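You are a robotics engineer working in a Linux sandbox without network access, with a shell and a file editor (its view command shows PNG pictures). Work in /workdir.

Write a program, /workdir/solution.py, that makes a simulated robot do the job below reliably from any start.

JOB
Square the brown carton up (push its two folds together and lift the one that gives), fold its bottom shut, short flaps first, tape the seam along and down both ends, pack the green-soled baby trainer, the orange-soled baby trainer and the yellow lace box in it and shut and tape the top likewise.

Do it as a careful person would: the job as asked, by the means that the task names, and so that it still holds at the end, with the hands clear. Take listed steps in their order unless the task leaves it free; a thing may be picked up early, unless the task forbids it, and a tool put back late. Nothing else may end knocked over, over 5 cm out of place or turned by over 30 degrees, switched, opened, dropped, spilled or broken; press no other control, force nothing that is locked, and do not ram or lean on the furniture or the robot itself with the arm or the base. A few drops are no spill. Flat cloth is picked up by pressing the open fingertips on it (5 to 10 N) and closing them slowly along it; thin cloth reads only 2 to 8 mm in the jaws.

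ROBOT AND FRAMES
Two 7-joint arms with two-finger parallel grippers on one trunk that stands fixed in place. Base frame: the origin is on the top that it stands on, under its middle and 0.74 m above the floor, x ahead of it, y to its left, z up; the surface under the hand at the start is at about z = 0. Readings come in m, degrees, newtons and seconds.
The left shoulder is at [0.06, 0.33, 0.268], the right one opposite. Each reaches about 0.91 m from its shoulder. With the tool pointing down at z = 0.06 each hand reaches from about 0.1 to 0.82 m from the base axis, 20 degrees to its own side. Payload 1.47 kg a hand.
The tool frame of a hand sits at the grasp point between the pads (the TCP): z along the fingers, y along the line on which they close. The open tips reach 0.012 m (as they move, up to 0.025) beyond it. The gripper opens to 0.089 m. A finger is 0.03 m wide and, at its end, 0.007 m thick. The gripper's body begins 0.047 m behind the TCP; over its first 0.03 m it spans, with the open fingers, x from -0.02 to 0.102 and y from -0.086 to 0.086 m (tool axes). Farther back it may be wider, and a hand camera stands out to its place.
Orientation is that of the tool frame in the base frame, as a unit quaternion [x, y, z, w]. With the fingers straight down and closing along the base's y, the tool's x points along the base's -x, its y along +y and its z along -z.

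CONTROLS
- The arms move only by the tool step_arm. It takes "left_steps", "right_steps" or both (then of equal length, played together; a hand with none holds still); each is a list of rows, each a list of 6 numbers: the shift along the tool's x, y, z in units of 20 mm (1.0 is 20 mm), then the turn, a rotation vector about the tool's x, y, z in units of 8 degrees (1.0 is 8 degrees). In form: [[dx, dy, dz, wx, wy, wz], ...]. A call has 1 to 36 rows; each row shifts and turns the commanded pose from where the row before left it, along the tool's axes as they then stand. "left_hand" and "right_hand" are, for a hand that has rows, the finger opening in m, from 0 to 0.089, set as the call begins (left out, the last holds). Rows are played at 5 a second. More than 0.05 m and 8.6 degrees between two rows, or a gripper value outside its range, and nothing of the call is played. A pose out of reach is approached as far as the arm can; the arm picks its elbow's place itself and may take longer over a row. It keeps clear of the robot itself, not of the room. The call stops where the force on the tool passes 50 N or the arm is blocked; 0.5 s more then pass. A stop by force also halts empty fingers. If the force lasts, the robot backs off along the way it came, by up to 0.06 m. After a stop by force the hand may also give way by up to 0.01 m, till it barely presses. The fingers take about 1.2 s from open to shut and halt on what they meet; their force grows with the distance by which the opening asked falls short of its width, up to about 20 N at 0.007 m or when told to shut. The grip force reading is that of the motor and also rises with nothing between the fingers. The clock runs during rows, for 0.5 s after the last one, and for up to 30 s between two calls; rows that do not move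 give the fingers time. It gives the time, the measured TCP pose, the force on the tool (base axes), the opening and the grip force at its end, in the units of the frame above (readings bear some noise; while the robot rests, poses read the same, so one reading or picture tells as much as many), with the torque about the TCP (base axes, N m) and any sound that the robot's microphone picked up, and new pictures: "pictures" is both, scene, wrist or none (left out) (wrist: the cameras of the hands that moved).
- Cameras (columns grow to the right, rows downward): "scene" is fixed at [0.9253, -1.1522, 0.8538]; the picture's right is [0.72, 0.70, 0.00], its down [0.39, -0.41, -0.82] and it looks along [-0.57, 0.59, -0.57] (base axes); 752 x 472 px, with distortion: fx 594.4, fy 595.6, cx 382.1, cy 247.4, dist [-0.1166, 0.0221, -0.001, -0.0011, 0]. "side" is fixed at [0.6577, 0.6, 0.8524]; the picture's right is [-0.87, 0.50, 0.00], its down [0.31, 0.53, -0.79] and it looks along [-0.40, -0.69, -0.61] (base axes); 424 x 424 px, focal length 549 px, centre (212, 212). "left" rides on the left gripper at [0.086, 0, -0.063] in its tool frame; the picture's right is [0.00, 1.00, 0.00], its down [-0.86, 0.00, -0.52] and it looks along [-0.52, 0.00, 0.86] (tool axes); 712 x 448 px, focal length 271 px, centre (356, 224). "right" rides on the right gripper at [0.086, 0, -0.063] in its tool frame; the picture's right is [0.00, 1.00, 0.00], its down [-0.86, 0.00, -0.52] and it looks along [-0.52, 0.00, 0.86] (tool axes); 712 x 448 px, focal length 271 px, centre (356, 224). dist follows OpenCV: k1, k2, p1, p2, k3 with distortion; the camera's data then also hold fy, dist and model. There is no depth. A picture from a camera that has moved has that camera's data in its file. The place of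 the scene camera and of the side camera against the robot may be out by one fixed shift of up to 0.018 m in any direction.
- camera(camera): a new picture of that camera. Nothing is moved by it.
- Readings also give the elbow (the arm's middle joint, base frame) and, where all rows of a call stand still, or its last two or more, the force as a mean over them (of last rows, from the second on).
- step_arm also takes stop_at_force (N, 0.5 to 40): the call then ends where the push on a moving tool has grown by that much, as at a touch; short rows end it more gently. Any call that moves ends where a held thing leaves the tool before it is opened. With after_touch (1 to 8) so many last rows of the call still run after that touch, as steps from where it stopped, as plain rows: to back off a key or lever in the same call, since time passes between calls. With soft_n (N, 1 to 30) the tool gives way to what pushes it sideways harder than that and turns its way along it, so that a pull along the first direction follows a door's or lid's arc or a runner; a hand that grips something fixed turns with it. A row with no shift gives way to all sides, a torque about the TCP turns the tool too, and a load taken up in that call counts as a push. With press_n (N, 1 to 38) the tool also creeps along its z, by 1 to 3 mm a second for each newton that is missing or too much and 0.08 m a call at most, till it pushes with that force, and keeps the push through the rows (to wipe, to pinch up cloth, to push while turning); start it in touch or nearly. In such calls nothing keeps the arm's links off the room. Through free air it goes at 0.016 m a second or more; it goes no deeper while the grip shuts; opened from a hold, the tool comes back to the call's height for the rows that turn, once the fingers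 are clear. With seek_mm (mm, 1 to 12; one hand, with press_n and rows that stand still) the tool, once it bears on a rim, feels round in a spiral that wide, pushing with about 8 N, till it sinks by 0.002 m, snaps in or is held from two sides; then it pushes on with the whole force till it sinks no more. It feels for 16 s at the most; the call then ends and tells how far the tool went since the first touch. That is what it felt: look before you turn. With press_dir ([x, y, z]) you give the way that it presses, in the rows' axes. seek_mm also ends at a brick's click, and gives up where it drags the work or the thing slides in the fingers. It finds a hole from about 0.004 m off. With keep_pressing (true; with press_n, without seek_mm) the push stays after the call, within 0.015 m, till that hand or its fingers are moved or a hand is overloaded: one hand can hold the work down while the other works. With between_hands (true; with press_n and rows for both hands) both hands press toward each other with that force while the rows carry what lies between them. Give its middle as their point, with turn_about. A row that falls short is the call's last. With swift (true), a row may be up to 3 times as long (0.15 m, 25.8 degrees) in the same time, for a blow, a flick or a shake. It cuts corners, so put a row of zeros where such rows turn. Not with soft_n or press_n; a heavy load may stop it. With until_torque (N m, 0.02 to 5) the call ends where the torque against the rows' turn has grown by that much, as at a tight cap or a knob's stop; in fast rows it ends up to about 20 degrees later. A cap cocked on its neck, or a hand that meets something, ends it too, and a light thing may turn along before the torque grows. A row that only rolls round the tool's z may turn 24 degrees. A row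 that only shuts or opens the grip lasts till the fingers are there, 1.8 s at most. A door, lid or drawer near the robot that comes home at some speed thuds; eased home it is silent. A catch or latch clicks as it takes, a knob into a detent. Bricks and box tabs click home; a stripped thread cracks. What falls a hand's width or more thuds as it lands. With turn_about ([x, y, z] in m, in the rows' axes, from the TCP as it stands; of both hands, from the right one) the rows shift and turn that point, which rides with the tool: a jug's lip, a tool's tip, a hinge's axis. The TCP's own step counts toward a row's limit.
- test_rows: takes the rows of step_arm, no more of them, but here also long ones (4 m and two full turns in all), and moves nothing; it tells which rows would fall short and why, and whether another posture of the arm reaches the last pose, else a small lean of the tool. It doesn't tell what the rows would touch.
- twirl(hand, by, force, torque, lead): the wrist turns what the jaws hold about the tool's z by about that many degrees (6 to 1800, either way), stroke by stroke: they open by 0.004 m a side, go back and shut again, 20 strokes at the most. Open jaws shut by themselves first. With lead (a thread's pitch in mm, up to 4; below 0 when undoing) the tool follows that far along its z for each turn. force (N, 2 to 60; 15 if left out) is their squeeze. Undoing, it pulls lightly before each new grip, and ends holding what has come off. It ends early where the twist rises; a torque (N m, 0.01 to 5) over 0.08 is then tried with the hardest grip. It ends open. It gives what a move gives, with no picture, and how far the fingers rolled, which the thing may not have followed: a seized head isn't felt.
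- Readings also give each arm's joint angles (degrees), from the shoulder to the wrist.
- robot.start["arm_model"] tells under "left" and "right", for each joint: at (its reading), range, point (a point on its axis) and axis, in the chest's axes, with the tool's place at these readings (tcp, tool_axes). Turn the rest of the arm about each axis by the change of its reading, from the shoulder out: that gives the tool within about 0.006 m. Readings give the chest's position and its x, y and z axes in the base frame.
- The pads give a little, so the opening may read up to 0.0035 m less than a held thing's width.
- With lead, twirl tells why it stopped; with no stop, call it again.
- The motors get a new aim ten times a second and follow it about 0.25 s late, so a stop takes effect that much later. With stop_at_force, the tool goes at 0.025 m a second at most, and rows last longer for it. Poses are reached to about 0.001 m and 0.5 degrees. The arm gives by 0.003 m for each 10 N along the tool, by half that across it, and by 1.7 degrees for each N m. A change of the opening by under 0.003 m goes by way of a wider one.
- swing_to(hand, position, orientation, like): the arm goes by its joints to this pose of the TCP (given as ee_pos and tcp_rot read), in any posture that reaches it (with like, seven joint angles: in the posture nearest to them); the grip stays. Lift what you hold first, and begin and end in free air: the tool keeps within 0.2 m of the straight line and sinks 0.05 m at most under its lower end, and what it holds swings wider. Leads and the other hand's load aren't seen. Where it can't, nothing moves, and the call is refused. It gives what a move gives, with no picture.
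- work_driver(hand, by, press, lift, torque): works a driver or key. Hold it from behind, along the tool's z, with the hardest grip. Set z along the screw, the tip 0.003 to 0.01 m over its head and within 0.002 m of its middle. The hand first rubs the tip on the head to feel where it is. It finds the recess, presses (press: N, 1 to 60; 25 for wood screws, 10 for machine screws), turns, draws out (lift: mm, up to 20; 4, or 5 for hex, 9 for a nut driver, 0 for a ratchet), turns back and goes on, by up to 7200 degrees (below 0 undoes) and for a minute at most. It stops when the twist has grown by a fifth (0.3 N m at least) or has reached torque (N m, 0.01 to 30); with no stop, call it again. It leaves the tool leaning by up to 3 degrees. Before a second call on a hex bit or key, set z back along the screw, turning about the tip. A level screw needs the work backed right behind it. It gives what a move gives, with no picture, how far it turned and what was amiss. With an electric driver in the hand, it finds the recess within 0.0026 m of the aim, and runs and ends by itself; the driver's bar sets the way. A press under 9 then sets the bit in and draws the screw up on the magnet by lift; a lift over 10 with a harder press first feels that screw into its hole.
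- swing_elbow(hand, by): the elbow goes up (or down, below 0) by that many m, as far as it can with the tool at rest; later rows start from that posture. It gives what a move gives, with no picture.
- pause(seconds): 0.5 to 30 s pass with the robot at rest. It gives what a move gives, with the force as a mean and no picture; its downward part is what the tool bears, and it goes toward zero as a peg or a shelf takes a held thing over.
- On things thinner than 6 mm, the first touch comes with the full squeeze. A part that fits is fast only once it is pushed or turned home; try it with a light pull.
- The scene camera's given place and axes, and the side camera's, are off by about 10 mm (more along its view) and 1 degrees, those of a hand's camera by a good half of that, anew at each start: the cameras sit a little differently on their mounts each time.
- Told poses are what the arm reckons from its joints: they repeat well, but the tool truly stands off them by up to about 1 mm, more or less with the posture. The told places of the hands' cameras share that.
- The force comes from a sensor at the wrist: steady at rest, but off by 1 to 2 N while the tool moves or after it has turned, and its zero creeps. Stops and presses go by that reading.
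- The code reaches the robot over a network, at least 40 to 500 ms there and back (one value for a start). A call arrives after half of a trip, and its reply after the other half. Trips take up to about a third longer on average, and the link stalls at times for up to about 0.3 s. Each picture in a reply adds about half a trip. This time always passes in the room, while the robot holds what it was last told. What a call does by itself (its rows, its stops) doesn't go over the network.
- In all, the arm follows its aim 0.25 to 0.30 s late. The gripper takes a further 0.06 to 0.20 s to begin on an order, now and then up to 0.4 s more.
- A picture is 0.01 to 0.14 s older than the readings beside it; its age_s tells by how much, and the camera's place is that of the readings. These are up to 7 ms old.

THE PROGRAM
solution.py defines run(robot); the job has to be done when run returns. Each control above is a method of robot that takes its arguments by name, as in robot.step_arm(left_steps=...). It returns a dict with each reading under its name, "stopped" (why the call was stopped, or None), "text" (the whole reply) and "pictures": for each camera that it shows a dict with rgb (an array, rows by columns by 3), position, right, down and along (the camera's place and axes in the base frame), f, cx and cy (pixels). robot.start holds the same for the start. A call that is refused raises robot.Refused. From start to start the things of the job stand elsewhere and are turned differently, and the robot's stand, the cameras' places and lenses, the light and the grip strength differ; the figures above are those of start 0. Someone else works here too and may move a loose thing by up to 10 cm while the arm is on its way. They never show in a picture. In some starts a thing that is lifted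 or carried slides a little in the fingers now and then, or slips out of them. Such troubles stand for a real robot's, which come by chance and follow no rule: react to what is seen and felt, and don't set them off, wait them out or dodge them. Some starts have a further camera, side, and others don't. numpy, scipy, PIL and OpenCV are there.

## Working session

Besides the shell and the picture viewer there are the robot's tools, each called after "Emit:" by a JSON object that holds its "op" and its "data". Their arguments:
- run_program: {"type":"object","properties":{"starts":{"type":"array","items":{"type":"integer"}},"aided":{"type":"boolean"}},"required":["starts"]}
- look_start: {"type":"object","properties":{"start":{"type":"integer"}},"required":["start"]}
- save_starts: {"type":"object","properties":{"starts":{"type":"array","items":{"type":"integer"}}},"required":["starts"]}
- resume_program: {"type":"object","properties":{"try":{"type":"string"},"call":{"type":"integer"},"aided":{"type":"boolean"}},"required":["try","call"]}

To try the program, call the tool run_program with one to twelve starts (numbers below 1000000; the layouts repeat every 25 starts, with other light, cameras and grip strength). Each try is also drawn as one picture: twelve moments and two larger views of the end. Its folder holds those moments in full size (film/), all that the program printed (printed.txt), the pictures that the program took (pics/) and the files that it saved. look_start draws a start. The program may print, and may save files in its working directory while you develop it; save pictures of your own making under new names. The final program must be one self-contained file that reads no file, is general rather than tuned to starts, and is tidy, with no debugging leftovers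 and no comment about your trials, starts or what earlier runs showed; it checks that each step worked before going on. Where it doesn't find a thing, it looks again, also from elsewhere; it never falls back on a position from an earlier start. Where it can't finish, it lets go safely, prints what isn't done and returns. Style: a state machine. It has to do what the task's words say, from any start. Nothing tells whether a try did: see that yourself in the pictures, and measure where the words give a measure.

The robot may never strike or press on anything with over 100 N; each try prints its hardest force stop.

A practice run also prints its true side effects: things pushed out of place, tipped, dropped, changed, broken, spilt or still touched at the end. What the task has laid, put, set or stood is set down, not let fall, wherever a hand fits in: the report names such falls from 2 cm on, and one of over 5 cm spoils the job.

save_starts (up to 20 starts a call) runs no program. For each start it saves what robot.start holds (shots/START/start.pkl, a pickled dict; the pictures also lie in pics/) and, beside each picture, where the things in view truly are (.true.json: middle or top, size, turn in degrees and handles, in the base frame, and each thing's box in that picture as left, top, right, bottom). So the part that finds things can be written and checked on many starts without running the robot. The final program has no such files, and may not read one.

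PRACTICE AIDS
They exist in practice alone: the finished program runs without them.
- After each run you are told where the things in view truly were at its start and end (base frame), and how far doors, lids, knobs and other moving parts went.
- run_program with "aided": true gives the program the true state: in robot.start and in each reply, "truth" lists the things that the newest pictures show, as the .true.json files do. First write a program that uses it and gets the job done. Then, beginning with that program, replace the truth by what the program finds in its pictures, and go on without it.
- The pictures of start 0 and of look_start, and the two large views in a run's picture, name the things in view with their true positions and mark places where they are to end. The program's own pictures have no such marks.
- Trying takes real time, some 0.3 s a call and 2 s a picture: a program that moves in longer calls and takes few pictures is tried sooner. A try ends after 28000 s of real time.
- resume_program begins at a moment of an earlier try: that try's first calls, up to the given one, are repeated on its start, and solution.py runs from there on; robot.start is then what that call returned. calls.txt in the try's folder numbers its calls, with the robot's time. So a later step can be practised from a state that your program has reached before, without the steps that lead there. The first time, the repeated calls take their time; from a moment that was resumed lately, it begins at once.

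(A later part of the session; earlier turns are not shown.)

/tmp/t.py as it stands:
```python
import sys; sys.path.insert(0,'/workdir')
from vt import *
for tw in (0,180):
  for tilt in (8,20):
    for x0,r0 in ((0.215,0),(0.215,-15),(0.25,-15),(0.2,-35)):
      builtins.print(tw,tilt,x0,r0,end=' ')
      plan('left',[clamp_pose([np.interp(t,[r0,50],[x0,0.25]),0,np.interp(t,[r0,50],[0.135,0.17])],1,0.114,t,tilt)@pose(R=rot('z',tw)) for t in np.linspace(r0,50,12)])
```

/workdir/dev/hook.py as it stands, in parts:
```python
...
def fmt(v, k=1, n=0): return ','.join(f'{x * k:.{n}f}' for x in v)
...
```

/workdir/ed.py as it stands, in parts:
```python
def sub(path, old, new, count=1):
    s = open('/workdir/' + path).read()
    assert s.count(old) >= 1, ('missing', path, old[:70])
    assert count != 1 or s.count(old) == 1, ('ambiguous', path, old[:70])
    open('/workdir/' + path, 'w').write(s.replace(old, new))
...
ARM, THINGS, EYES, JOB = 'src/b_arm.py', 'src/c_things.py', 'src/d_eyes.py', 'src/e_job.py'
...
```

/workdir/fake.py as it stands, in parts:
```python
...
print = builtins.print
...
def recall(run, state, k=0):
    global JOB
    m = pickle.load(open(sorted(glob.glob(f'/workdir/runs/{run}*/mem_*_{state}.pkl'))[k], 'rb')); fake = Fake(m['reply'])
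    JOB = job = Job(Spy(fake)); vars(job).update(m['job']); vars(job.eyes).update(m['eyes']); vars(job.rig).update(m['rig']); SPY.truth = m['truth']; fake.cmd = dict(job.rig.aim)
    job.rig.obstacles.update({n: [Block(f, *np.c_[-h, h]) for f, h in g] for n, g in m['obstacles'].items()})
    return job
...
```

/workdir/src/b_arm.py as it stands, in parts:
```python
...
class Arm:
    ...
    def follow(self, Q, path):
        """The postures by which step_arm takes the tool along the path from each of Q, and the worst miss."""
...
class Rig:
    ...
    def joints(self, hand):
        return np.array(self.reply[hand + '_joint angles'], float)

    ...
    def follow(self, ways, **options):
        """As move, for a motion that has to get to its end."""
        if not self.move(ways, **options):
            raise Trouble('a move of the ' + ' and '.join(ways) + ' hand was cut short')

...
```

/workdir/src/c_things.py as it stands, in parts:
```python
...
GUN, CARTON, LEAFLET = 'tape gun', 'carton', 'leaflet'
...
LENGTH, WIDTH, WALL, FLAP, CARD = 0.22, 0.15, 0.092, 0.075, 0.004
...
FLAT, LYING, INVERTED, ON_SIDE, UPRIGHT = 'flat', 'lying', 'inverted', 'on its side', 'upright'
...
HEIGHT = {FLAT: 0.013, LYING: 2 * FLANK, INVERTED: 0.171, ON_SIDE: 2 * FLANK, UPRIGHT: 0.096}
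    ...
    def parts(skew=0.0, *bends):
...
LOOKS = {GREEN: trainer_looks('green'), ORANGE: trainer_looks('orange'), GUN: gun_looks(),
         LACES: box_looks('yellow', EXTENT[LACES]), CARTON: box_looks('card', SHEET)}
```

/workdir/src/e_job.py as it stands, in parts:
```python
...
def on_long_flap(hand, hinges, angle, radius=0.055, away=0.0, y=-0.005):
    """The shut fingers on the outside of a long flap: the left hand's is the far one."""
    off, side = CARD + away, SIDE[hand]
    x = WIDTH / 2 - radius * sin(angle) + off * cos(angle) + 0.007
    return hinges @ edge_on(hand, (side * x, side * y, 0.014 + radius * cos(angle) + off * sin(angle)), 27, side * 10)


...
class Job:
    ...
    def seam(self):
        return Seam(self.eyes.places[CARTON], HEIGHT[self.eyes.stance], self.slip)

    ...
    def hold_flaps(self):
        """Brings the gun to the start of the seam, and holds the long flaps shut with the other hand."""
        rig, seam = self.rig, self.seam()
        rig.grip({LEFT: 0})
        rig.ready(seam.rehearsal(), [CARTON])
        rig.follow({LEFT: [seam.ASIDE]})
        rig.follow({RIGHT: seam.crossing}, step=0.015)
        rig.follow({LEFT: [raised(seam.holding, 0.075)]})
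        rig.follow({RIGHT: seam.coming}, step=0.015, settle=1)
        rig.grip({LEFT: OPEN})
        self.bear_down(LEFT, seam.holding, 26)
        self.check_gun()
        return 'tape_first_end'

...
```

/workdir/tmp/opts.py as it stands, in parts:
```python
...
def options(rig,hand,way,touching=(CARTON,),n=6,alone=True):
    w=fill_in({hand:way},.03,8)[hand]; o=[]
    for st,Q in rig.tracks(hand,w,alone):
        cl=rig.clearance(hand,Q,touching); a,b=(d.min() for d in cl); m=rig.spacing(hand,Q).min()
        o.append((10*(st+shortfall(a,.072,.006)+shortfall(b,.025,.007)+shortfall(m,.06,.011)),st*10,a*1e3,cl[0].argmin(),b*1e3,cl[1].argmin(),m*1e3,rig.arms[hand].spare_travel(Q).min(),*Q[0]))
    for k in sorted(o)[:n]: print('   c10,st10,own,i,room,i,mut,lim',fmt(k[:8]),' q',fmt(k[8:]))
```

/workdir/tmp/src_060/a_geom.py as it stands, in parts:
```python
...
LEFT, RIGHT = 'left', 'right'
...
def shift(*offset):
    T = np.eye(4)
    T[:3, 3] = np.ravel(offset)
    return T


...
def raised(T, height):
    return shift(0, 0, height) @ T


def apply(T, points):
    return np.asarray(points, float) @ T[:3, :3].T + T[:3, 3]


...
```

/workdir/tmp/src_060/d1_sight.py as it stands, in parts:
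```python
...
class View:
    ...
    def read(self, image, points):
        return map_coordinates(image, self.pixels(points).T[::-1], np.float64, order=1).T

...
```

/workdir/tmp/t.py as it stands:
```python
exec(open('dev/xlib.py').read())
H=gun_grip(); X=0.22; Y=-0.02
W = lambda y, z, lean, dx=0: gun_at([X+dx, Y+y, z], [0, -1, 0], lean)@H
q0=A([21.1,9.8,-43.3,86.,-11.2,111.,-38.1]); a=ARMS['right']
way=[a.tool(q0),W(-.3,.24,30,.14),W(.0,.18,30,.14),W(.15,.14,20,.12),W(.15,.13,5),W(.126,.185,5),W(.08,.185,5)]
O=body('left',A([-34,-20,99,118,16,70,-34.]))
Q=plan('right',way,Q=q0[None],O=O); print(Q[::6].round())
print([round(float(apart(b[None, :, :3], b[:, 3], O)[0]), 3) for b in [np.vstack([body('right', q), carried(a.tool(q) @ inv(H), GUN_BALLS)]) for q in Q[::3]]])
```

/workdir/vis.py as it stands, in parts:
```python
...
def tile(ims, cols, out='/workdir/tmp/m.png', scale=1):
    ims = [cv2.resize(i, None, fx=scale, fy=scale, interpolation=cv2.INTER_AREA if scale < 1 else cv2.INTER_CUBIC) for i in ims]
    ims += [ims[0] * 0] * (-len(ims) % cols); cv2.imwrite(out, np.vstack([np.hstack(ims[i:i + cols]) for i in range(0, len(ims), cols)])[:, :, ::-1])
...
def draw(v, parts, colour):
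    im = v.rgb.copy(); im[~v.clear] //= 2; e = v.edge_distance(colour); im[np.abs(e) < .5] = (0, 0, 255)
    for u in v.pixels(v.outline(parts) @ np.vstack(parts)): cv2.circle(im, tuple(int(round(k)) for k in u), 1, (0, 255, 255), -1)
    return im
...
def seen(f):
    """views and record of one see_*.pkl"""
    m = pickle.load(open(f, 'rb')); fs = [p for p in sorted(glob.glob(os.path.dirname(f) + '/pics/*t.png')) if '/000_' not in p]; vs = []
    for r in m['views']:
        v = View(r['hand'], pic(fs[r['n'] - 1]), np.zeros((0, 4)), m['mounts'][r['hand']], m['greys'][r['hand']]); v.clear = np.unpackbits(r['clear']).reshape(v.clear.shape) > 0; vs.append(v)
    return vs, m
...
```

```bash
cd /workdir && python3 - <<'EOF'
from ed import *
sub(JOB, "rig.follow({LEFT: [raised(seam.holding, 0.075)]})", "rig.follow({LEFT: seam.over_flaps})")
EOF
cat ed.py | head -40; cat fake.py; cat tmp/plans.py; cat tmp/all.py; cat tmp/opts.py
```

```text
def sub(path, old, new, count=1):
    s = open('/workdir/' + path).read()
    assert s.count(old) >= 1, ('missing', path, old[:70])
    assert count != 1 or s.count(old) == 1, ('ambiguous', path, old[:70])
    open('/workdir/' + path, 'w').write(s.replace(old, new))
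def method(path, text, after=None):
    """replace (or insert after a named def) the defs in text, by name and indentation"""
    import re
    s = open('/workdir/' + path).read(); text = text.strip('\n'); ind = len(text) - len(text.lstrip(' '))
    def span(name):
        m = list(re.finditer(r'^%sdef %s\(' % (' ' * ind, name), s, re.M))
        if not m: return None
        assert len(m) == 1, name
        e = re.search(r'\n+(?= {0,%d}\S)|\n*\Z' % ind, s[m[0].end():]); return m[0].start(), m[0].end() + e.start()
    for part in re.split(r'\n+(?=%sdef )' % (' ' * ind), text):
        name = re.match(r' *def (\w+)', part)[1]; sp = span(name)
        if sp: s = s[:sp[0]] + part + s[sp[1]:]
        else: e = span(after)[1]; s = s[:e] + ('\n\n' if ind else '\n\n\n') + part + s[e:]
        after = name
    open('/workdir/' + path, 'w').write(s)
def drop(path, name, ind=4):
    import re
    s = open('/workdir/' + path).read(); m = re.search(r'^%sdef %s\(' % (' ' * ind, name), s, re.M)
    e = re.search(r'\n+(?= {0,%d}\S)|\n*\Z' % ind, s[m.end():]); open('/workdir/' + path, 'w').write(s[:m.start()].rstrip('\n') + s[m.end() + e.start():])
ARM, THINGS, EYES, JOB = 'src/b_arm.py', 'src/c_things.py', 'src/d_eyes.py', 'src/e_job.py'
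SIGHT='src/d1_sight.py'; EYES='src/d2_eyes.py'
# offline kinematic run: from fake import *; job = recall('041','tape') or fresh(start)
import glob, json, pickle, sys, time, os
for f in sorted(glob.glob('/workdir/src/*.py')) + ['/workdir/dev/hook.py', '/workdir/dev/judge.py']: exec(compile(open(f).read(), f, 'exec'))
print = builtins.print
def log(*a):
    if LOUD or str(a[0]).startswith(('    plan', 'EXC')): print(*a)
SEEN = set()
def once(k, t):
    if k not in SEEN: SEEN.add(k); print(t)
USUAL = dict(square_up=13, fold_long_flaps=13, hold_flaps=1, pin_short_flaps=9.5, fold_last_flap=10, tip_over=7.5)
_tell = tell
def tell(rig, ways, touching, c, tr, tag=''):
    if c > USUAL.get(tag, 4 if tag else 0): _tell(rig, ways, touching, c, tr, tag)
LOUD = False; VERBOSE = 0; Job.step = _step
def truths(s):
    o = {}
    for f in glob.glob(f'/workdir/shots/{s}/pics/*.true.json'):
        for t in json.load(open(f))['things']: o[t['name']] = t
    return o
class Fake:
    class Refused(Exception): pass
    def __init__(s, reply):
        s.start = dict(reply); s.rep = dict(reply); s.arms = {h: Arm(SIDE[h]) for h in HANDS}; s.cmd = {h: s.arms[h].tool(reply[h + '_joint angles']) for h in HANDS}; s.rep.pop('truth', None); s.swings = 0
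    def set(s, h, q):
        T = s.arms[h].tool(q); s.rep.update({h + '_joint angles': q, h + '_ee_pos': T[:3, 3], h + '_tcp_rot': Rotation.from_matrix(T[:3, :3]).as_quat(), 'stopped': None, 'text': ''})
    def test_rows(s, **a): return dict(text='')
    def camera(s, **a): return dict(s.rep)
    def swing_to(s, hand, like, **a): s.set(hand, np.array(like)); s.cmd[hand] = s.arms[hand].tool(like); s.swings += 1; return dict(s.rep)
    def step_arm(s, **a):
        Qs = {}
        for h in HANDS:
            if h + '_steps' not in a: continue
            path = []
            for r in a[h + '_steps']: s.cmd[h] = s.cmd[h] @ shift(np.array(r[:3]) * .02) @ turn(r[3:], 8); path.append(s.cmd[h])
            Q, miss = s.arms[h].follow(np.array(s.rep[h + '_joint angles'], float), path); Qs[h] = Q[0]; s.set(h, Q[0, -1])
            if h + '_hand' in a:
                names = [f.name for f in traceback.extract_stack()]
                s.rep[h + '_width'] = a[h + '_hand'] or (0.022 if 'take_gun' in names else 0.042 if 'grasp' in names else 0)
        for h, Q in Qs.items():
            o, r = (d.min() for d in JOB.rig.clearance(h, Q, [CARTON, GUN, *GOODS] + [LEAFLET] * ('leaflet' in JOB.state))); m = ball_gap(*JOB.rig.balls(h, Q), *JOB.rig.balls(OTHER[h], Qs.get(OTHER[h], np.array(s.rep[OTHER[h] + '_joint angles'])))).min(); lim = s.arms[h].spare_travel(Q).min()
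            if o < .042 or r < .006 or m < .018 or lim < 7:
                f = [f for f in traceback.extract_stack() if 'e_job' in f.filename or 'eyes' in f.filename][-1]; once((f.name, h), f'   !! {f.name}:{f.lineno} {h[0]} own {o*1e3:.0f} room {r*1e3:.0f} mut {m*1e3:.0f} lim {lim:.0f} q {fmt(Q[-1])}')
        if 'touch' in [f.name for f in traceback.extract_stack()]: s.rep['stopped'] = 'as was asked'
        return dict(s.rep)
def force(self, hand):
    f = traceback.extract_stack()[-2]
    return np.zeros(3) if f.line.startswith(('slack =', 'unloaded')) else np.array([0, (35 if f.name == 'square_up' else 9) * SIDE[hand], 30])
Rig.force = force
def roll_on(self, way, normal, *a): self.rig.sounds.append('snap'); self.rig.follow({RIGHT: [shift(normal * .012) @ way[0], *way, shift(normal * .012) @ way[-1]]}); return 12
Job.roll_on = roll_on
def told(name):
    f = getattr(Job, name)
    def g(s, *a):
        if name == 'grasp': print(a[0][0] + a[1][0].upper() + f"p{Arm(1).pitch(Arm(1).postures(shift(.35,.3,0) @ a[2])[:1])[0]:.0f}" + f"l{np.degrees(np.arcsin(a[2][2, 1])):.0f}DRAG" * (len(a) > 3), end='')
        else: print(f">{fmt(a[0][:2, 3], 100)},{yaw_of(a[0]):.0f}", end=' ')
        return f(s, *a)
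    setattr(Job, name, g)
told('grasp'); told('leave_at')
def recall(run, state, k=0):
    global JOB
    m = pickle.load(open(sorted(glob.glob(f'/workdir/runs/{run}*/mem_*_{state}.pkl'))[k], 'rb')); fake = Fake(m['reply'])
    JOB = job = Job(Spy(fake)); vars(job).update(m['job']); vars(job.eyes).update(m['eyes']); vars(job.rig).update(m['rig']); SPY.truth = m['truth']; fake.cmd = dict(job.rig.aim)
    job.rig.obstacles.update({n: [Block(f, *np.c_[-h, h]) for f, h in g] for n, g in m['obstacles'].items()})
    return job
def fresh(start):
    global JOB
    r = pickle.load(open(f'/workdir/shots/{start}/start.pkl', 'rb')); r.pop('pictures'); JOB = job = Job(Spy(Fake(r))); SPY.truth = ALL[start % 25]; return job
ALL = pickle.load(open('/workdir/tmp/all_truth.pkl', 'rb')) if os.path.exists('/workdir/tmp/all_truth.pkl') else None
class NoView:
    def __init__(s, hand): s.hand = hand
    def adjust(s, *a): pass
Eyes.view = lambda s, hand: NoView(hand); Eyes.survey = _survey; Eyes.seam_taped = lambda s: s.carton() is not None; Eyes.in_carton = Eyes.lies_still = lambda *a: True; Eyes.in_hand = lambda s, n, h, hold: hold
def find(s, name, *a): s.note(name, s.places[name] if name in s.places else true_place(name)); return True
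Eyes.find = find
match_features = table_grey = lambda *a: None; calibrate = lambda *a: dict.fromkeys(HANDS, BASE)
def find_leaflet(*a): T = JOB.eyes.places.get(LEAFLET, true_place(LEAFLET)); return T if T[0, 3] > .2 else None
def share_of(views, colour, P):
    t = SPY.truth['notebook']; N = on_table(*t['centre'][:2], t['yaw']); B = t['centre'][0] < 0; W = apply(inv(on_table(*t['centre'][:2], 180 * B)), P)
    return 1. * ((Block(N, (-.078, .078), (-.105, .105), (-1, 1)).distance(P) > 0.005) & ((W[..., 1] < 0.125) | (P[..., 1] < .38) & (not B)) & (W[..., 0] > -.58) & (norm(W[..., :2] - (0, -.93), axis=-1) > .05))
def go(job, until='done'):
    while job.state not in (until, 'done'):
        t = time.time(); n = SPY.r.swings; st = job.state
        try: job.state = job.step()
        except Trouble as e: print('EXC', st, e, [(f.name, f.lineno) for f in traceback.extract_tb(e.__traceback__)[2:]]); return False
        if LOUD or time.time() - t > 40: print('==', st, f'{time.time() - t:.1f}s', SPY.r.swings - n, 'swings')
    return True
def show(rig, ways, touching=(CARTON,), tag=''):
    c, tr = _plan(rig, ways, touching); tell(rig, ways, touching, c, tr, tag); return tr

_route = Rig.route
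def route(s, h, g, a=0):
    t = time.time(); r = _route(s, h, g, a); e = np.array([s.joints(h), g]); t = time.time() - t
    if r is None and t > .5 or t > 5: once((id(s), JOB.state), ' '.join(map(str, ('    route', h[0], 'none' if r is None else len(r), f'{t:.0f}s', fmt(e[0]), '>', fmt(e[1]), fmt(np.array([*s.clearance(h, e), s.spacing(h, e)]).ravel(), 1000), len(s.load[h])))))
    return r
Rig.route = route

def plot(job):
    e = job.eyes; im = cv2.resize(np.uint8(e.bare_map[::-1, ::-1] * 100 + 155), None, fx=5, fy=5, interpolation=0)[..., None].repeat(3, 2)
    for n, g in [*job.rig.obstacles.items(), ('bench', BENCH)]:
        for b in g * (n != 'fence'):
            P = apply(b.frame, corners(np.c_[-b.half, b.half])); u = np.int32(np.c_[.45 - P[:, 1], .55 - P[:, 0]] * 500)
            cv2.polylines(im, [cv2.convexHull(u)], True, dict(g=(0, 160, 0), o=(0, 120, 255), b=(255, 150, 150), t=(0, 0, 255)).get(n[0], (0, 0, 0)))
    for y in (.33, -.33): cv2.circle(im, (int((.45 - y) * 500), 245), 32, (0, 0, 0))
    return im
exec(open('fake.py').read())
PLAN_LIMIT=0
def tell(rig, ways, touching, c, tr, tag=''):
    if tag not in ('tour','carton','grasp','lay_down','slide'): _tell(rig, ways, touching, c, tr, JOB.state)
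job=fresh(int(os.environ.get('S',13))); go(job)
exec(open('fake.py').read())
P=int(os.environ['P']); UNTIL=os.environ.get('UNTIL','square_up'); S=eval(os.environ.get('S','[s for s in range(25) if s not in (0,17)]'))
for s in S[P::2]:
    t=time.time(); job=fresh(s); print('#',s,end=' ',flush=True); ok=go(job,UNTIL)
    if ok and UNTIL=='square_up':
        job.eyes.expect(UPRIGHT,(0,0),STANDING_SPOT); job.state='pack'; ok=go(job,'fold_short_flaps')
    print('ok' if ok else 'FAIL',f'{time.time()-t:.0f}s {SPY.r.swings}',flush=True,end=' ')
exec(open('fake.py').read())
def options(rig,hand,way,touching=(CARTON,),n=6,alone=True):
    w=fill_in({hand:way},.03,8)[hand]; o=[]
    for st,Q in rig.tracks(hand,w,alone):
        cl=rig.clearance(hand,Q,touching); a,b=(d.min() for d in cl); m=rig.spacing(hand,Q).min()
        o.append((10*(st+shortfall(a,.072,.006)+shortfall(b,.025,.007)+shortfall(m,.06,.011)),st*10,a*1e3,cl[0].argmin(),b*1e3,cl[1].argmin(),m*1e3,rig.arms[hand].spare_travel(Q).min(),*Q[0]))
    for k in sorted(o)[:n]: print('   c10,st10,own,i,room,i,mut,lim',fmt(k[:8]),' q',fmt(k[8:]))
```

```bash
cd /workdir && cat dev/hook.py dev/judge.py dev/t.py; cat lg mk
```

```text
# ======== dev only
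import builtins, pickle, base64, time, traceback, json
np.set_printoptions(precision=3, suppress=True, linewidth=220)
def log(*a):
    with open('log.txt', 'a') as f: builtins.print(*a, file=f)
def fmt(v, k=1, n=0): return ','.join(f'{x * k:.{n}f}' for x in v)
class Spy:
    def __init__(s, robot):
        s.r = robot; s.start = robot.start; s.Refused = robot.Refused; s.truth = {}; s.fresh = {}; s.t = robot.start['time']; s.n = 0; s.note(robot.start)
        global SPY; SPY = s
    def note(s, rep):
        s.t = rep.get('time', s.t)
        if rep.get('truth'):
            s.fresh = {t['name']: t for t in rep['truth']}; s.truth.update(s.fresh)
    def brief(s):
        o = [f"{''.join(w[0] for w in n.split()[2:])}={t['now']:.0f}" for n, t in s.fresh.items() if 'now' in t and abs(t['now']) > 2.5 and n not in ('brown carton right wall', 'brown carton back wall')]
        c = s.fresh.get('brown carton')
        return ' '.join(sorted(o)) + (f" C {fmt(c['centre'], 1000)} y{c['yaw']:.0f} t{c['tilt']}" if c else '')
    def __getattr__(s, name):
        def call(**a):
            try: rep = getattr(s.r, name)(**a)
            except s.Refused as e:
                log(f'  {s.t:.0f} REFUSED {name} {e}')
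                if name == 'swing_to':
                    h = a['hand']; Q = np.linspace(JOB.rig.joints(h), a['like'], 5); c = (*JOB.rig.clearance(h, Q), JOB.rig.spacing(h, Q))
                    log('     ', h, fmt(Q[0]), '->', fmt(Q[-1]), 'own', fmt(c[0], 1000), 'room', fmt(c[1], 1000), 'mut', fmt(c[2], 1000), 'z', fmt(JOB.rig.arms[h].frames(Q)[1][:, 7, 2], 1000))
                raise
            s.note(rep); s.n += 1
            if name == 'test_rows' and 'short' in rep['text']: log(f'  {s.n} TEST', rep['text'][:300])
            if name in ('step_arm', 'swing_to'):
                hs = [a['hand']] if name == 'swing_to' else [h for h in HANDS if h + '_steps' in a]
                odd = [l[:260] for l in rep['text'].split('\n') if 'heard' in l or 'reach' in l] + (['touch' if 'as was asked' in rep['stopped'] else rep['stopped'][:130]] if rep['stopped'] else [])
                if name == 'swing_to':
                    off = np.abs(np.array(rep[hs[0] + '_joint angles']) - a['like']).max()
                    if off > 12: odd.append(f'off {fmt(a["like"])} got {fmt(rep[hs[0] + "_joint angles"])} from {fmt(JOB.rig.joints(hs[0]))}')
                if odd or (VERBOSE and name == 'step_arm'):
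                    log(f'  {s.n}', name[:2], *[f"{h[0]} {fmt(rep[h + '_ee_pos'], 1000)} F {fmt(rep[h + '_ft_force'])} w{rep[h + '_width'] * 1000:.0f} |" for h in hs], s.brief() if VERBOSE > 1 else '', *odd)
            return rep
        return call
_plan = Rig.plan
def tell(rig, ways, touching, c, tr, tag=''):
    log(f'    plan {tag} {c:.1f}', *([] if tr is None else [f"mut {ball_gap(*rig.balls(LEFT, tr[LEFT]), *rig.balls(RIGHT, tr[RIGHT])).min() * 1000:.0f}"] + [f"| {h[0]} {fmt(tr[h][0])} o/r {fmt([d.min() for d in rig.clearance(h, tr[h], touching)], 1000)} lim {rig.arms[h].spare_travel(tr[h]).min():.0f}" for h in ways]))
def plan(self, ways, touching=(), *a, **k):
    c, tr = _plan(self, ways, touching, *a, **k); st = traceback.extract_stack()
    if c > PLAN_LIMIT * len(ways) and st[-2].name == 'ready': tell(self, ways, touching, c, tr, st[-3 - (st[-3].name == 'ready_alone')].name)
    return c, tr
Rig.plan = plan; PLAN_LIMIT = 3
VERBOSE = 1
MEMORY = None; STOP_AT = None; MAX_STEPS = 60
_step = Job.step
def step(self):
    global MAX_STEPS
    MAX_STEPS -= 1
    mem = dict(job={k: v for k, v in vars(self).items() if k not in ('rig', 'eyes')}, eyes={k: v for k, v in vars(self.eyes).items() if k not in ('rig', 'views')},
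               rig={k: getattr(self.rig, k) for k in ('aim', 'load')}, obstacles={n: [(b.frame, b.half) for b in g] for n, g in self.rig.obstacles.items() if n not in ('mast', 'fence')}, truth=SPY.truth, n=SPY.n, reply={k: v for k, v in self.rig.reply.items() if k != 'pictures'})
    pickle.dump(mem, open(f'mem_{SPY.n:04d}_{self.state}.pkl', 'wb'))
    log(f'== {self.state} t={SPY.t:.0f} call {SPY.n}')
    if self.state == STOP_AT or MAX_STEPS < 0: return 'done'
    try: return _step(self)
    except Trouble as e: log('EXC', [f.name for f in traceback.extract_tb(e.__traceback__)[2:]], e); raise
Job.step = step
def run(robot):
    global JOB
    JOB = job = Job(Spy(robot))
    if MEMORY:
        import zlib
        m = pickle.loads(zlib.decompress(base64.b64decode(MEMORY))); vars(job).update(m['job']); vars(job.eyes).update(m['eyes']); vars(job.rig).update(m['rig']); SPY.truth = {**m['truth'], **SPY.truth}; SPY.n = m.get('n', 0)
        job.rig.obstacles.update({n: [Block(f, *np.c_[-h, h]) for f, h in g] for n, g in m['obstacles'].items()})
    try: main(job)
    except Exception as e: log('EXC', repr(e), [(f.name, f.line[:60]) for f in traceback.extract_tb(e.__traceback__)[5:]])
def main(job):
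    job.state = START_AT or job.state; job.run()
START_AT = None
TRUE_NAME = {GREEN: 'green-soled baby trainer', ORANGE: 'orange-soled baby trainer', LACES: 'yellow lace box', GUN: 'red tape gun', CARTON: 'brown carton', LEAFLET: 'leaflet'}
def true_place(name, shape='flat'):
    t = SPY.truth[TRUE_NAME[name]]; T = on_table(*t['centre'][:2], t['yaw'])
    if name == CARTON and shape not in (FLAT, LYING):
        a = np.array(t['centre']); b = np.array(SPY.truth['brown carton back wall']['centre']); c = (a + b) / 2
        d = np.array(SPY.truth['brown carton left wall']['centre']) - SPY.truth['brown carton right wall']['centre']
        return on_table(c[0], c[1], np.degrees(np.arctan2(d[1], d[0])) - 90) @ shift(-0.0355 * (shape == ON_SIDE), 0, 0)
    if name in (GREEN, ORANGE, CARTON): return T @ turn(Z, 90)
    if name == LEAFLET: return T @ turn(Z, 90) @ shift(-0.0965, 0, 0)
    return T
def verr(name, T, stance=FLAT):
    try: E = inv(true_place(name, stance)) @ T
    except KeyError: return 0, 0, 0
    return E[0, 3] * 1000, E[1, 3] * 1000, wrap(yaw_of(E), 180 if name == LACES else 360)
_search, _locate, _find, _survey, _inc = search, locate, Eyes.find, Eyes.survey, Eyes.in_carton
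def search(*a):
    global LAST_SEARCH; LAST_SEARCH = _search(*a); return LAST_SEARCH
def locate(*a):
    global LAST_FIT; LAST_FIT = _locate(*a); return LAST_FIT
def keep(tag, views, **more):
    import zlib
    pickle.dump(dict(views=[dict(hand=v.hand, n=v.n, clear=np.packbits(v.clear)) for v in views], mounts=JOB.eyes.mounts, greys=JOB.eyes.greys, truth=SPY.truth, stance=JOB.eyes.stance, flaps=JOB.eyes.flaps, places=dict(JOB.eyes.places), state=JOB.state, **more), open(f'see_{SPY.n:04d}_{tag[:5].strip()}.pkl', 'wb'))
_view = Eyes.view; PICS = 0
def view(self, hand):
    global PICS, LAST_VIEW; LAST_VIEW = v = _view(self, hand); PICS += 1; v.n = PICS; return v
def find(self, name, views, area, yaws):
    keep(name, views, name=name, area=area, yaws=yaws)
    ok = _find(self, name, views, area, yaws); e = verr(name, self.places[name], self.stance) if ok else (0, 0, 0)
    odd = not ok or LAST_FIT[0] < .6 or norm(np.subtract(e[:2], (2, -5) if name == GUN else 0)) > 4.5 and SPY.truth or abs(e[2]) > 3
    log('    SEE' if odd else '    see', name[:6], self.stance if name == CARTON else '', *([fmt(self.places[name][:2, 3], 1000), f'{yaw_of(self.places[name]):.0f}'] if ok else ['NO']), f's{LAST_SEARCH[1]:.2f} q{LAST_FIT[0]:.2f} e', fmt(e), fmt(LAST_FIT[2] * ([57] + [1] * 4)[:len(LAST_FIT[2])]) if ok else '', SPY.brief() if name == CARTON and VERBOSE > 1 else '')
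    return ok
def survey(self, names):
    try: return _survey(self, names)
    finally: log('    see leaflet', fmt(verr(LEAFLET, self.places[LEAFLET])) if LEAFLET in self.places else None)
def in_carton(self, name, hand):
    ok = _inc(self, name, hand); keep('i' + name, [LAST_VIEW], name=name); t = SPY.truth.get(TRUE_NAME[name], {})
    log('    see' if ok else '    SEE', 'inside', name[:6], ok, f's{LAST_SEARCH[1]:.2f}', fmt(apply(inv(self.places[CARTON]), t.get('centre', (0, 0, 0))), 1000), t.get('tilt')); return ok or LENIENT
LENIENT = False
Eyes.view, Eyes.find, Eyes.survey, Eyes.in_carton = view, find, survey, in_carton


_fit = fit_outline
def fit_outline(*a):
    global LAST_OUT; LAST_OUT = _fit(*a); return LAST_OUT
_still, _inh = Eyes.lies_still, Eyes.in_hand
def lies_still(self, name, hand):
    ok = _still(self, name, hand); keep('s' + name, [LAST_VIEW], name=name); e = verr(name, self.places[name]); truly = norm(e[:2]) < 12; d = gap(LAST_OUT[1], self.places[name])
    log('    see' if ok and truly else '    SEE', 'still', name[:6], ok, f'q{LAST_OUT[0]:.2f} d{d[0] * 1000:.0f} a{d[1]:.0f} e', fmt(e)); return truly if LENIENT and SPY.truth else ok
def in_hand(self, name, hand, hold):
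    h = _inh(self, name, hand, hold); T = self.rig.pose(hand) @ inv(hold if h is None else h); t = SPY.fresh.get(TRUE_NAME[name]); keep('h' + name, [LAST_VIEW], name=name, T=T, hold=hold if h is None else h)
    e = apply(inv(T), t['centre']) - (-.002, .005, .029) if t else np.zeros(3); D = GUN_HOLD @ inv(hold if h is None else h)
    log('    HELD' if norm(e) > .006 or h is None else '    held', f'q{LAST_OUT[0]:.2f} pivot {rotation_vector(D)[1]:.1f} roller', fmt(apply(D, GUN_ROLLER) - GUN_ROLLER, 1000), 'e', fmt(e, 1000), f'w{self.rig.width(hand) * 1000:.1f}'); return h
Eyes.lies_still, Eyes.in_hand = lies_still, in_hand
_check = Job.check_hold
def check_hold(self):
    tag = traceback.extract_stack()[-2].name; name, hand, hold = self.held
    if tag != 'take_hold' and name != GUN and SPY.truth and 'NoView' not in globals():
        self.eyes.view(hand); t = SPY.fresh.get(TRUE_NAME[name]); e = apply(hold @ inv(self.rig.pose(hand)), t['centre']) - (0, 0, EXTENT[name][2][1] / 2) if t else np.ones(3)
        log('    HELD' if norm(e) > .008 else '    held', name[:5], tag, fmt(e, 1000), f'w{self.rig.width(hand) * 1000:.1f}')
    _check(self)
Job.check_hold = check_hold
_roll = Job.roll_on
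def roll_on(self, way, normal, push, *a):
    hand = RIGHT
    rec = []; take = self.rig.take_in
    def t(rep): take(rep); rec.append((self.rig.force(hand) @ normal, ''.join(l for l in rep['text'].split('\n') if l.startswith('heard'))))
    self.rig.take_in = t
    try: return _roll(self, way, normal, push, *a)
    finally:
        del self.rig.take_in; log('    roll', self.eyes.stance[:3], self.state[5:10], push, ':', *[f'{f - rec[0][0]:.1f}' + '*' * h.count('rip') + 'S' * h.count('snap') for f, h in rec[1:]])
Job.roll_on = roll_on
MAX_STEPS=90; VERBOSE=1; LENIENT=True
#!/bin/bash
# logs: [R=run] [S="2 8"] [N=] [W=] ./lg [regex]   (default regex: oddities)
cd /workdir; n=${R:-$(ls runs | tail -1 | cut -c1-3)}
if [ -n "$S" ]; then ds=$(for s in $S; do ls -d runs/${n}_start$s; done); else ds=$(ls -d runs/${n}*); fi
for d in $ds; do echo "# $d"; grep -E "${1:-EXC|SEE|HELD|TEST|off |REF|reach|force|block|thud|left the}" $d/log.txt | cut -c1-${W:-190} | ${H:-tail} -${N:-30}; done
#!/bin/bash
# ./mk            final program;  ./mk a b ..  program + dev/hook.py + dev/a.py + dev/b.py
cd /workdir; cat src/*.py $( [ $# -gt 0 ] && echo dev/hook.py; for a in "$@"; do echo dev/$a.py; done) > solution.py; python3 -m py_compile solution.py
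```

```bash
cd /workdir && python3 - <<'EOF'
exec(open('tmp/opts.py').read())
job=recall('060_start13','fold_last_flap'); rig=job.rig
hinges = raised(job.eyes.places[CARTON], HEIGHT[UPRIGHT] - CARD)
def pusher(angle, radius=0.055, away=0.0): return on_long_flap(RIGHT, hinges, angle, radius, away, y=-0.02)
coming = [pusher(0, 0.12, 0.02), pusher(0, away=0.02)]
folding = [pusher(angle) for angle in range(0, 91, 6)]
print(fmt(rig.joints(RIGHT)), fmt(rig.joints(LEFT)))
rig.reply['right_width']=0
options(rig,RIGHT,coming+folding,n=5)
T=folding[-1]; leave=[shift(-0.02,0,0.04)@T, shift(-0.03,-0.06,0.13)@T]
print(); options(rig,RIGHT,coming+folding+leave,n=5)
print(); options(rig,RIGHT,coming+folding+leave,n=5,alone=False)
EOF
```

```text
58,-23,1,144,0,60,-120 42,-11,-2,151,46,39,95
   c10,st10,own,i,room,i,mut,lim 65,62,69,3,86,0,57,11  q 134,-88,-44,163,-67,82,-150
   c10,st10,own,i,room,i,mut,lim 68,60,67,3,86,0,57,10  q 124,-79,-41,164,-60,71,-155
   c10,st10,own,i,room,i,mut,lim 78,62,65,3,86,0,57,9  q 115,-73,-37,165,-54,62,-160
   c10,st10,own,i,room,i,mut,lim 92,91,84,0,86,0,57,27  q 8,-41,35,145,-133,-52,-75
   c10,st10,own,i,room,i,mut,lim 92,91,77,3,86,0,57,25  q 2,-44,38,146,-128,-56,-80

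   c10,st10,own,i,room,i,mut,lim 88,85,69,3,86,0,57,8  q 134,-88,-44,163,-67,82,-150
   c10,st10,own,i,room,i,mut,lim 93,92,77,3,86,0,57,25  q 2,-44,38,146,-128,-56,-80
   c10,st10,own,i,room,i,mut,lim 93,92,84,0,86,0,57,27  q 8,-41,35,145,-133,-52,-75
   c10,st10,own,i,room,i,mut,lim 93,92,91,0,86,0,57,28  q 14,-38,32,144,-137,-49,-70
   c10,st10,own,i,room,i,mut,lim 93,93,98,0,86,0,57,29  q 20,-36,29,143,-142,-47,-65

   c10,st10,own,i,room,i,mut,lim 33,32,77,3,86,0,57,25  q 2,-44,38,146,-128,-56,-80
   c10,st10,own,i,room,i,mut,lim 33,32,84,0,86,0,57,27  q 8,-41,35,145,-133,-52,-75
   c10,st10,own,i,room,i,mut,lim 33,32,91,0,86,0,57,28  q 14,-38,32,144,-137,-49,-70
   c10,st10,own,i,room,i,mut,lim 33,33,98,0,86,0,57,29  q 20,-36,29,143,-142,-47,-65
   c10,st10,own,i,room,i,mut,lim 34,33,103,3,86,0,57,25  q 25,-34,26,143,-146,-45,-60
```

```bash
cd /workdir && R=060 N=14 ./lg "still" | awk '{printf "%s | ", ($1=="#"? "\n"$2 : substr($3,1,1) ($4=="True"||$5=="True"?"":" FALSE") " " $(NF-4)" "$(NF-3)" "$(NF-2)" e"$NF)}' | cut -c1-700
```

```text
runs/060_start10 | g q0.35 d0 a0 e1,-1,0 | g q0.38 d7 a5 e1,-1,0 | o q0.37 d6 a1 e-0,0,0 | o FALSE q0.23 d11 a4 e-0,0,0 | l q1.00 d0 a0 e0,0,-1 | l q1.00 d1 a1 e0,0,-1 | l q1.00 d0 a0 e1,0,0 | l q0.81 d0 a0 e1,0,0 | 
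runs/060_start11 | g q0.54 d2 a0 e1,-0,0 | g q0.39 d5 a3 e1,-0,0 | o q0.72 d4 a2 e2,0,-0 | o q0.63 d5 a1 e2,0,-0 | l q0.85 d1 a0 e-2,-0,-0 | l q0.73 d1 a1 e-2,-0,-0 | l q0.84 d1 a0 e-0,-0,0 | l q0.63 d1 a1 e-0,-0,0 | o q0.71 d5 a2 e2,0,-1 | o q0.55 d6 a1 e2,0,-1 | g q0.73 d1 a0 e1,-1,-0 | g q0.58 d1 a1 e1,-1,-0 | 
runs/060_start13 | o FALSE q0.55 d142 a39 e-14,54,1 | o q0.59 d3 a1 e-1,0,0 | o q0.37 d9 a8 e-1,0,0 | g q0.67 d1 a1 e0,1,2 | g q0.55 d2 a1 e0,1,2 | l q0.89 d0 a0 e-1,-0,0 | l q0.79 d2 a0 e-1,-0,0 | l q0.79 d1 a1 e1,-0,-0 | l q0.64 d3 a2 e1,-0,-0 | o q0.62 d4 a2 e1,-0,-1 | o q0.57 d5 a0 e1,-0,-1 | g q0.73 d1 a0 e1,-0,-0 | g q0.58 d1 a1 e1,-0,-0 | 
runs/060_start19 | g q0.69 d0 a0 e1,-0,-0 | g q0.44 d1 a2 e1,-0,-0 | o q0.46 d7 a1 e-1,0,-1 | o FALSE q0.36 d19 a11 e-1,0,-1 | o q0.56 d2 a2 e1,-0,-0 | o q0.40 d2 a3 e1,-0,-0 | l q1.00 d0 a0 e0,0,0 | l q1.00 d1 a0 e0,0,0 | l q0.84 d2 a0 e1,1,0 | l q0.67 d1 a0 e1,1,0 | o q0.65 d3 a2 e1,-0,-0 | o q0.52 d4 a1 e1,-0,-0 | g q0.68 d1 a1 e2,0,0 | g q0.45 d1 a2 e2,0,0 | 
runs/060_start2 | g q0.59 d9 a1 e1,-1,-2 | g FALSE q0.37 d13 a1 e1,-1,-2 | o q0.68 d0 a0 e-0,-0,-1 | o q0.70 d1 a1 e-0,-0,-1 | l q1.00 d1 a0 e1,0,-0 | l q1.00 d1 a0 e1,0,-0 | l q1.00 d0 a0 e-0,1,-0 | l q1.00 d0 a0 e-0,1,-0 | l q1.00 d1 a0 e1,-1,-0 | l q1.00 d3 a0 e1,-1,-0 | o q0.63 d5 a2 e0,-0,-1 | o q0.47 d6 a4 e0,-0,-1 | g q0.76 d0 a0 e0,-1,-0 | g q0.49 d1 a1 e0,-1,-0 | 
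runs/060_start21 | g q0.67 d0 a0 e0,1,-0 | g q0.41 d1 a1 e0,1,-0 | o q0.47 d5 a1 e1,-0,0 | o q0.32 d8 a6 e1,-0,0 | l q1.00 d0 a0 e-1,0,0 | l q0.80 d1 a0 e-1,0,0 | l q1.00 d1 a0 e2,1,0 | l q1.00 d2 a2 e2,1,0 | 
runs/060_start22 | g q0.54 d3 a2 e3,0,-2 | g q0.46 d3 a3 e3,0,-2 | o q0.75 d0 a0 e-1,-2,0 | o q0.64 d0 a0 e-1,-2,0 | l q0.99 d0 a0 e2,2,0 | l q0.85 d0 a1 e2,2,0 | l q1.00 d0 a0 e2,2,1 | l q0.68 d1 a1 e2,2,1 | l q1.00 d0 a0 e0,0,0 | l q0.68 d1 a1 e0,0,0 | o q0.69 d3 a1 e4,-1,1 | o q0.49 d4 a3 e4,-1,1 | g q0.74 d1 a0 e3,-0,-0 | g q0.39 d2 a1 e3,-0,-0 | 
runs/060_start4 | g q0.62 d7 a2 e4,-1,-0 | g q0.42 d9 a1 e4,-1,-0 | o q0.48 d6 a1 e-1,1,-0 | o FALSE q0.30 d13 a1 e-1,1,-0 | l q0.98 d1 a0 e-1,1,0 | l q1.00 d1 a1 e-1,1,0 | l q1.00 d1 a0 e-1,0,-0 | l q0.75 d1 a1 e-1,0,-0 | 
runs/060_start6 | g q0.82 d0 a0 e-1,0,-1 | g q0.56 d2 a1 e-1,0,-1 | g q0.72 d0 a0 e3,-0,-1 | g q0.41 d4 a3 e3,-0,-1 | o q0.74 d2 a2 e-1,1,2 | o q0.53 d1 a1 e-1,1,2 | l q1.00 d0 a0 e0,-0,0 | l q1.00 d0 a1 e0,-0,0 | l q1.00 d0 a0 e-3,-1,0 | l q1.00 d0 a0 e-3,-1,0 | l q1.00 d1 a0 e-2,-1,-0 | l q1.00 d1 a0 e-2,-1,-0 | l q0.71 d1 a0 e-2,1,0 | l q0.60 d5 a1 e-2,1,0 | 
runs/060_start8 | g FALSE q0.30 d5 a3 e1,-0,-1 | g FALSE q0.52 d17 a19 e1,-0,-1 | o FALSE q0.70 d65 a2 e69,-22,-2 | o q0.62 d3 a0 e1,0,0 | o q0.36 d4 a2 e1,0,0 | 
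```

```bash
cd /workdir && cat vis.py; ls runs/060_start8/see_*_s* runs/060_start19/see_*_so*
```

```text
# offline vision helpers: from vis import *
import glob, json, pickle, sys, time, os, builtins
for f in sorted(glob.glob('/workdir/src/*.py')): exec(compile(open(f).read(), f, 'exec'))
np.set_printoptions(precision=3, suppress=True, linewidth=200)
TRUE_NAME = {GREEN: 'green-soled baby trainer', ORANGE: 'orange-soled baby trainer', LACES: 'yellow lace box', GUN: 'red tape gun', CARTON: 'brown carton', LEAFLET: 'leaflet'}
def pic(p):
    c = {k: (np.array(v) if isinstance(v, list) else v) for k, v in json.load(open(p[:-4] + '.json')).items()}
    c['rgb'] = cv2.imread(p)[:, :, ::-1].copy(); return c
def truths(s):
    o = {}
    for f in glob.glob(f'/workdir/shots/{s % 25}/pics/*.true.json'):
        for t in json.load(open(f))['things']: o[t['name']] = t
    return o
def tplace(tr, name):
    t = tr[TRUE_NAME.get(name, name)]; T = on_table(*t['centre'][:2], t['yaw'])
    return T @ turn(Z, 90) if name in (GREEN, ORANGE, CARTON) else T @ turn(Z, 90) @ shift(-0.0965, 0, 0) if name == LEAFLET else T
def pproj(c, P):
    d = np.asarray(P) - c['position']; z = np.maximum(d @ c['along'], 1e-3); return np.stack([c['cx'] + c['f'] * (d @ c['right']) / z, c['cy'] + c['f'] * (d @ c['down']) / z], -1) - .5
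def fmt(v, k=1, n=0): return ','.join(f'{x * k:.{n}f}' for x in v)
def tile(ims, cols, out='/workdir/tmp/m.png', scale=1):
    ims = [cv2.resize(i, None, fx=scale, fy=scale, interpolation=cv2.INTER_AREA if scale < 1 else cv2.INTER_CUBIC) for i in ims]
    ims += [ims[0] * 0] * (-len(ims) % cols); cv2.imwrite(out, np.vstack([np.hstack(ims[i:i + cols]) for i in range(0, len(ims), cols)])[:, :, ::-1])
def ortho(c, T, xr, yr, res):
    x, y = np.meshgrid(np.arange(*xr, res), np.arange(yr[1], yr[0], -res)); uv = pproj(c, apply(T, np.stack([x, y, 0 * x], -1))).astype(np.float32)
    return cv2.remap(c['rgb'], uv[..., 0], uv[..., 1], cv2.INTER_CUBIC)
HC = shift(0.086, 0, -0.063) @ turn(Y, -31.16) @ turn(Z, 90)
def view(p, mounts=None, grey=None, width=OPEN):
    c = pic(p); h = LEFT if 'left' in p else RIGHT; T = shift(c['position']); T[:3, :3] = np.column_stack([c[a] for a in ('right', 'down', 'along')])
    fb = finger_balls(width); balls = np.vstack([np.c_[apply(T @ inv(HC), fb[:, :3]), fb[:, 3]]] + [np.array(chain(0, r, (x, y, .03), (x, y, z)))[:, 1:] for x, y, z, r in ((.06, .33, .3, .055), (.06, -.33, .3, .055), (0, 0, .7, .018))])
    return View(h, c, balls, mounts[h] if mounts else BASE, np.full(3, 160.) if grey is None else grey[h])
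def grey_of(views):
    px = np.vstack([cv2.blur(v.rgb, (5, 5))[v.clear][::7] for v in views]).astype(float) + 1; g = np.full(3, 160.)
    for lim in (1.4, 1.12, 1.08): r = px / g; g = np.median(px[(r.max(1) < lim * r.min(1)) & (r.min(1) > 0.55)], 0)
    return g
def err(T, R): E = inv(R) @ T; return f'{fmt(E[:2, 3], 1000, 1)} {yaw_of(E):.1f}'
def draw(v, parts, colour):
    im = v.rgb.copy(); im[~v.clear] //= 2; e = v.edge_distance(colour); im[np.abs(e) < .5] = (0, 0, 255)
    for u in v.pixels(v.outline(parts) @ np.vstack(parts)): cv2.circle(im, tuple(int(round(k)) for k in u), 1, (0, 255, 255), -1)
    return im
def survey_of(s):
    vs=[view(f) for f in sorted(glob.glob(f'/workdir/runs/034_start{s}/pics/*t.png'))]; pairs=match_features(vs); M=calibrate(pairs); G={h:grey_of([v for v in vs if v.hand==h]) for h in HANDS}
    for v in vs: v.adjust(M[v.hand],G[v.hand])
    return vs, json.load(open(f'/workdir/runs/034_start{s}/truth.json')), pairs, M, G
def calib(run):
    fs=[f for f in sorted(glob.glob(f'/workdir/runs/{run}/pics/*t.png'))][:10]; vs=[view(f) for f in fs]; pairs=match_features(vs); M=calibrate(pairs); G={h:table_grey([v for v in vs if v.hand==h]) for h in HANDS}
    for v in vs: v.adjust(M[v.hand],G[v.hand])
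    return vs,pairs,M,G
def seen(f):
    """views and record of one see_*.pkl"""
    m = pickle.load(open(f, 'rb')); fs = [p for p in sorted(glob.glob(os.path.dirname(f) + '/pics/*t.png')) if '/000_' not in p]; vs = []
    for r in m['views']:
        v = View(r['hand'], pic(fs[r['n'] - 1]), np.zeros((0, 4)), m['mounts'][r['hand']], m['greys'][r['hand']]); v.clear = np.unpackbits(r['clear']).reshape(v.clear.shape) > 0; vs.append(v)
    return vs, m
def crop(im, v, T, w=300, h=220):
    u = v.pixels(T[:3, 3] + .03 * Z); return cv2.getRectSubPix(im, (w, h), (float(u[0]), float(u[1])))
runs/060_start19/see_0056_soran.pkl
runs/060_start19/see_0058_soran.pkl
runs/060_start19/see_0090_soran.pkl
runs/060_start19/see_0092_soran.pkl
runs/060_start19/see_0573_soran.pkl
runs/060_start19/see_0575_soran.pkl
runs/060_start8/see_0030_sgree.pkl
runs/060_start8/see_0032_sgree.pkl
runs/060_start8/see_0054_soran.pkl
runs/060_start8/see_0086_soran.pkl
runs/060_start8/see_0088_soran.pkl
```

```bash
cd /workdir && python3 - <<'EOF'
from vis import *
ims=[]
for f in ['060_start8/see_0030_sgree','060_start8/see_0032_sgree','060_start19/see_0056_soran','060_start19/see_0058_soran','060_start19/see_0573_soran','060_start19/see_0575_soran']:
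    vs,m=seen(f'runs/{f}.pkl'); v=vs[0]; n=m['name']; T=m['places'][n]
    ims.append(draw(v,[apply(T,p) for p in LOOKS[n].parts()['not grey']],'not grey'))
tile(ims,2,scale=.8)
EOF
```

```text
(no output)
```

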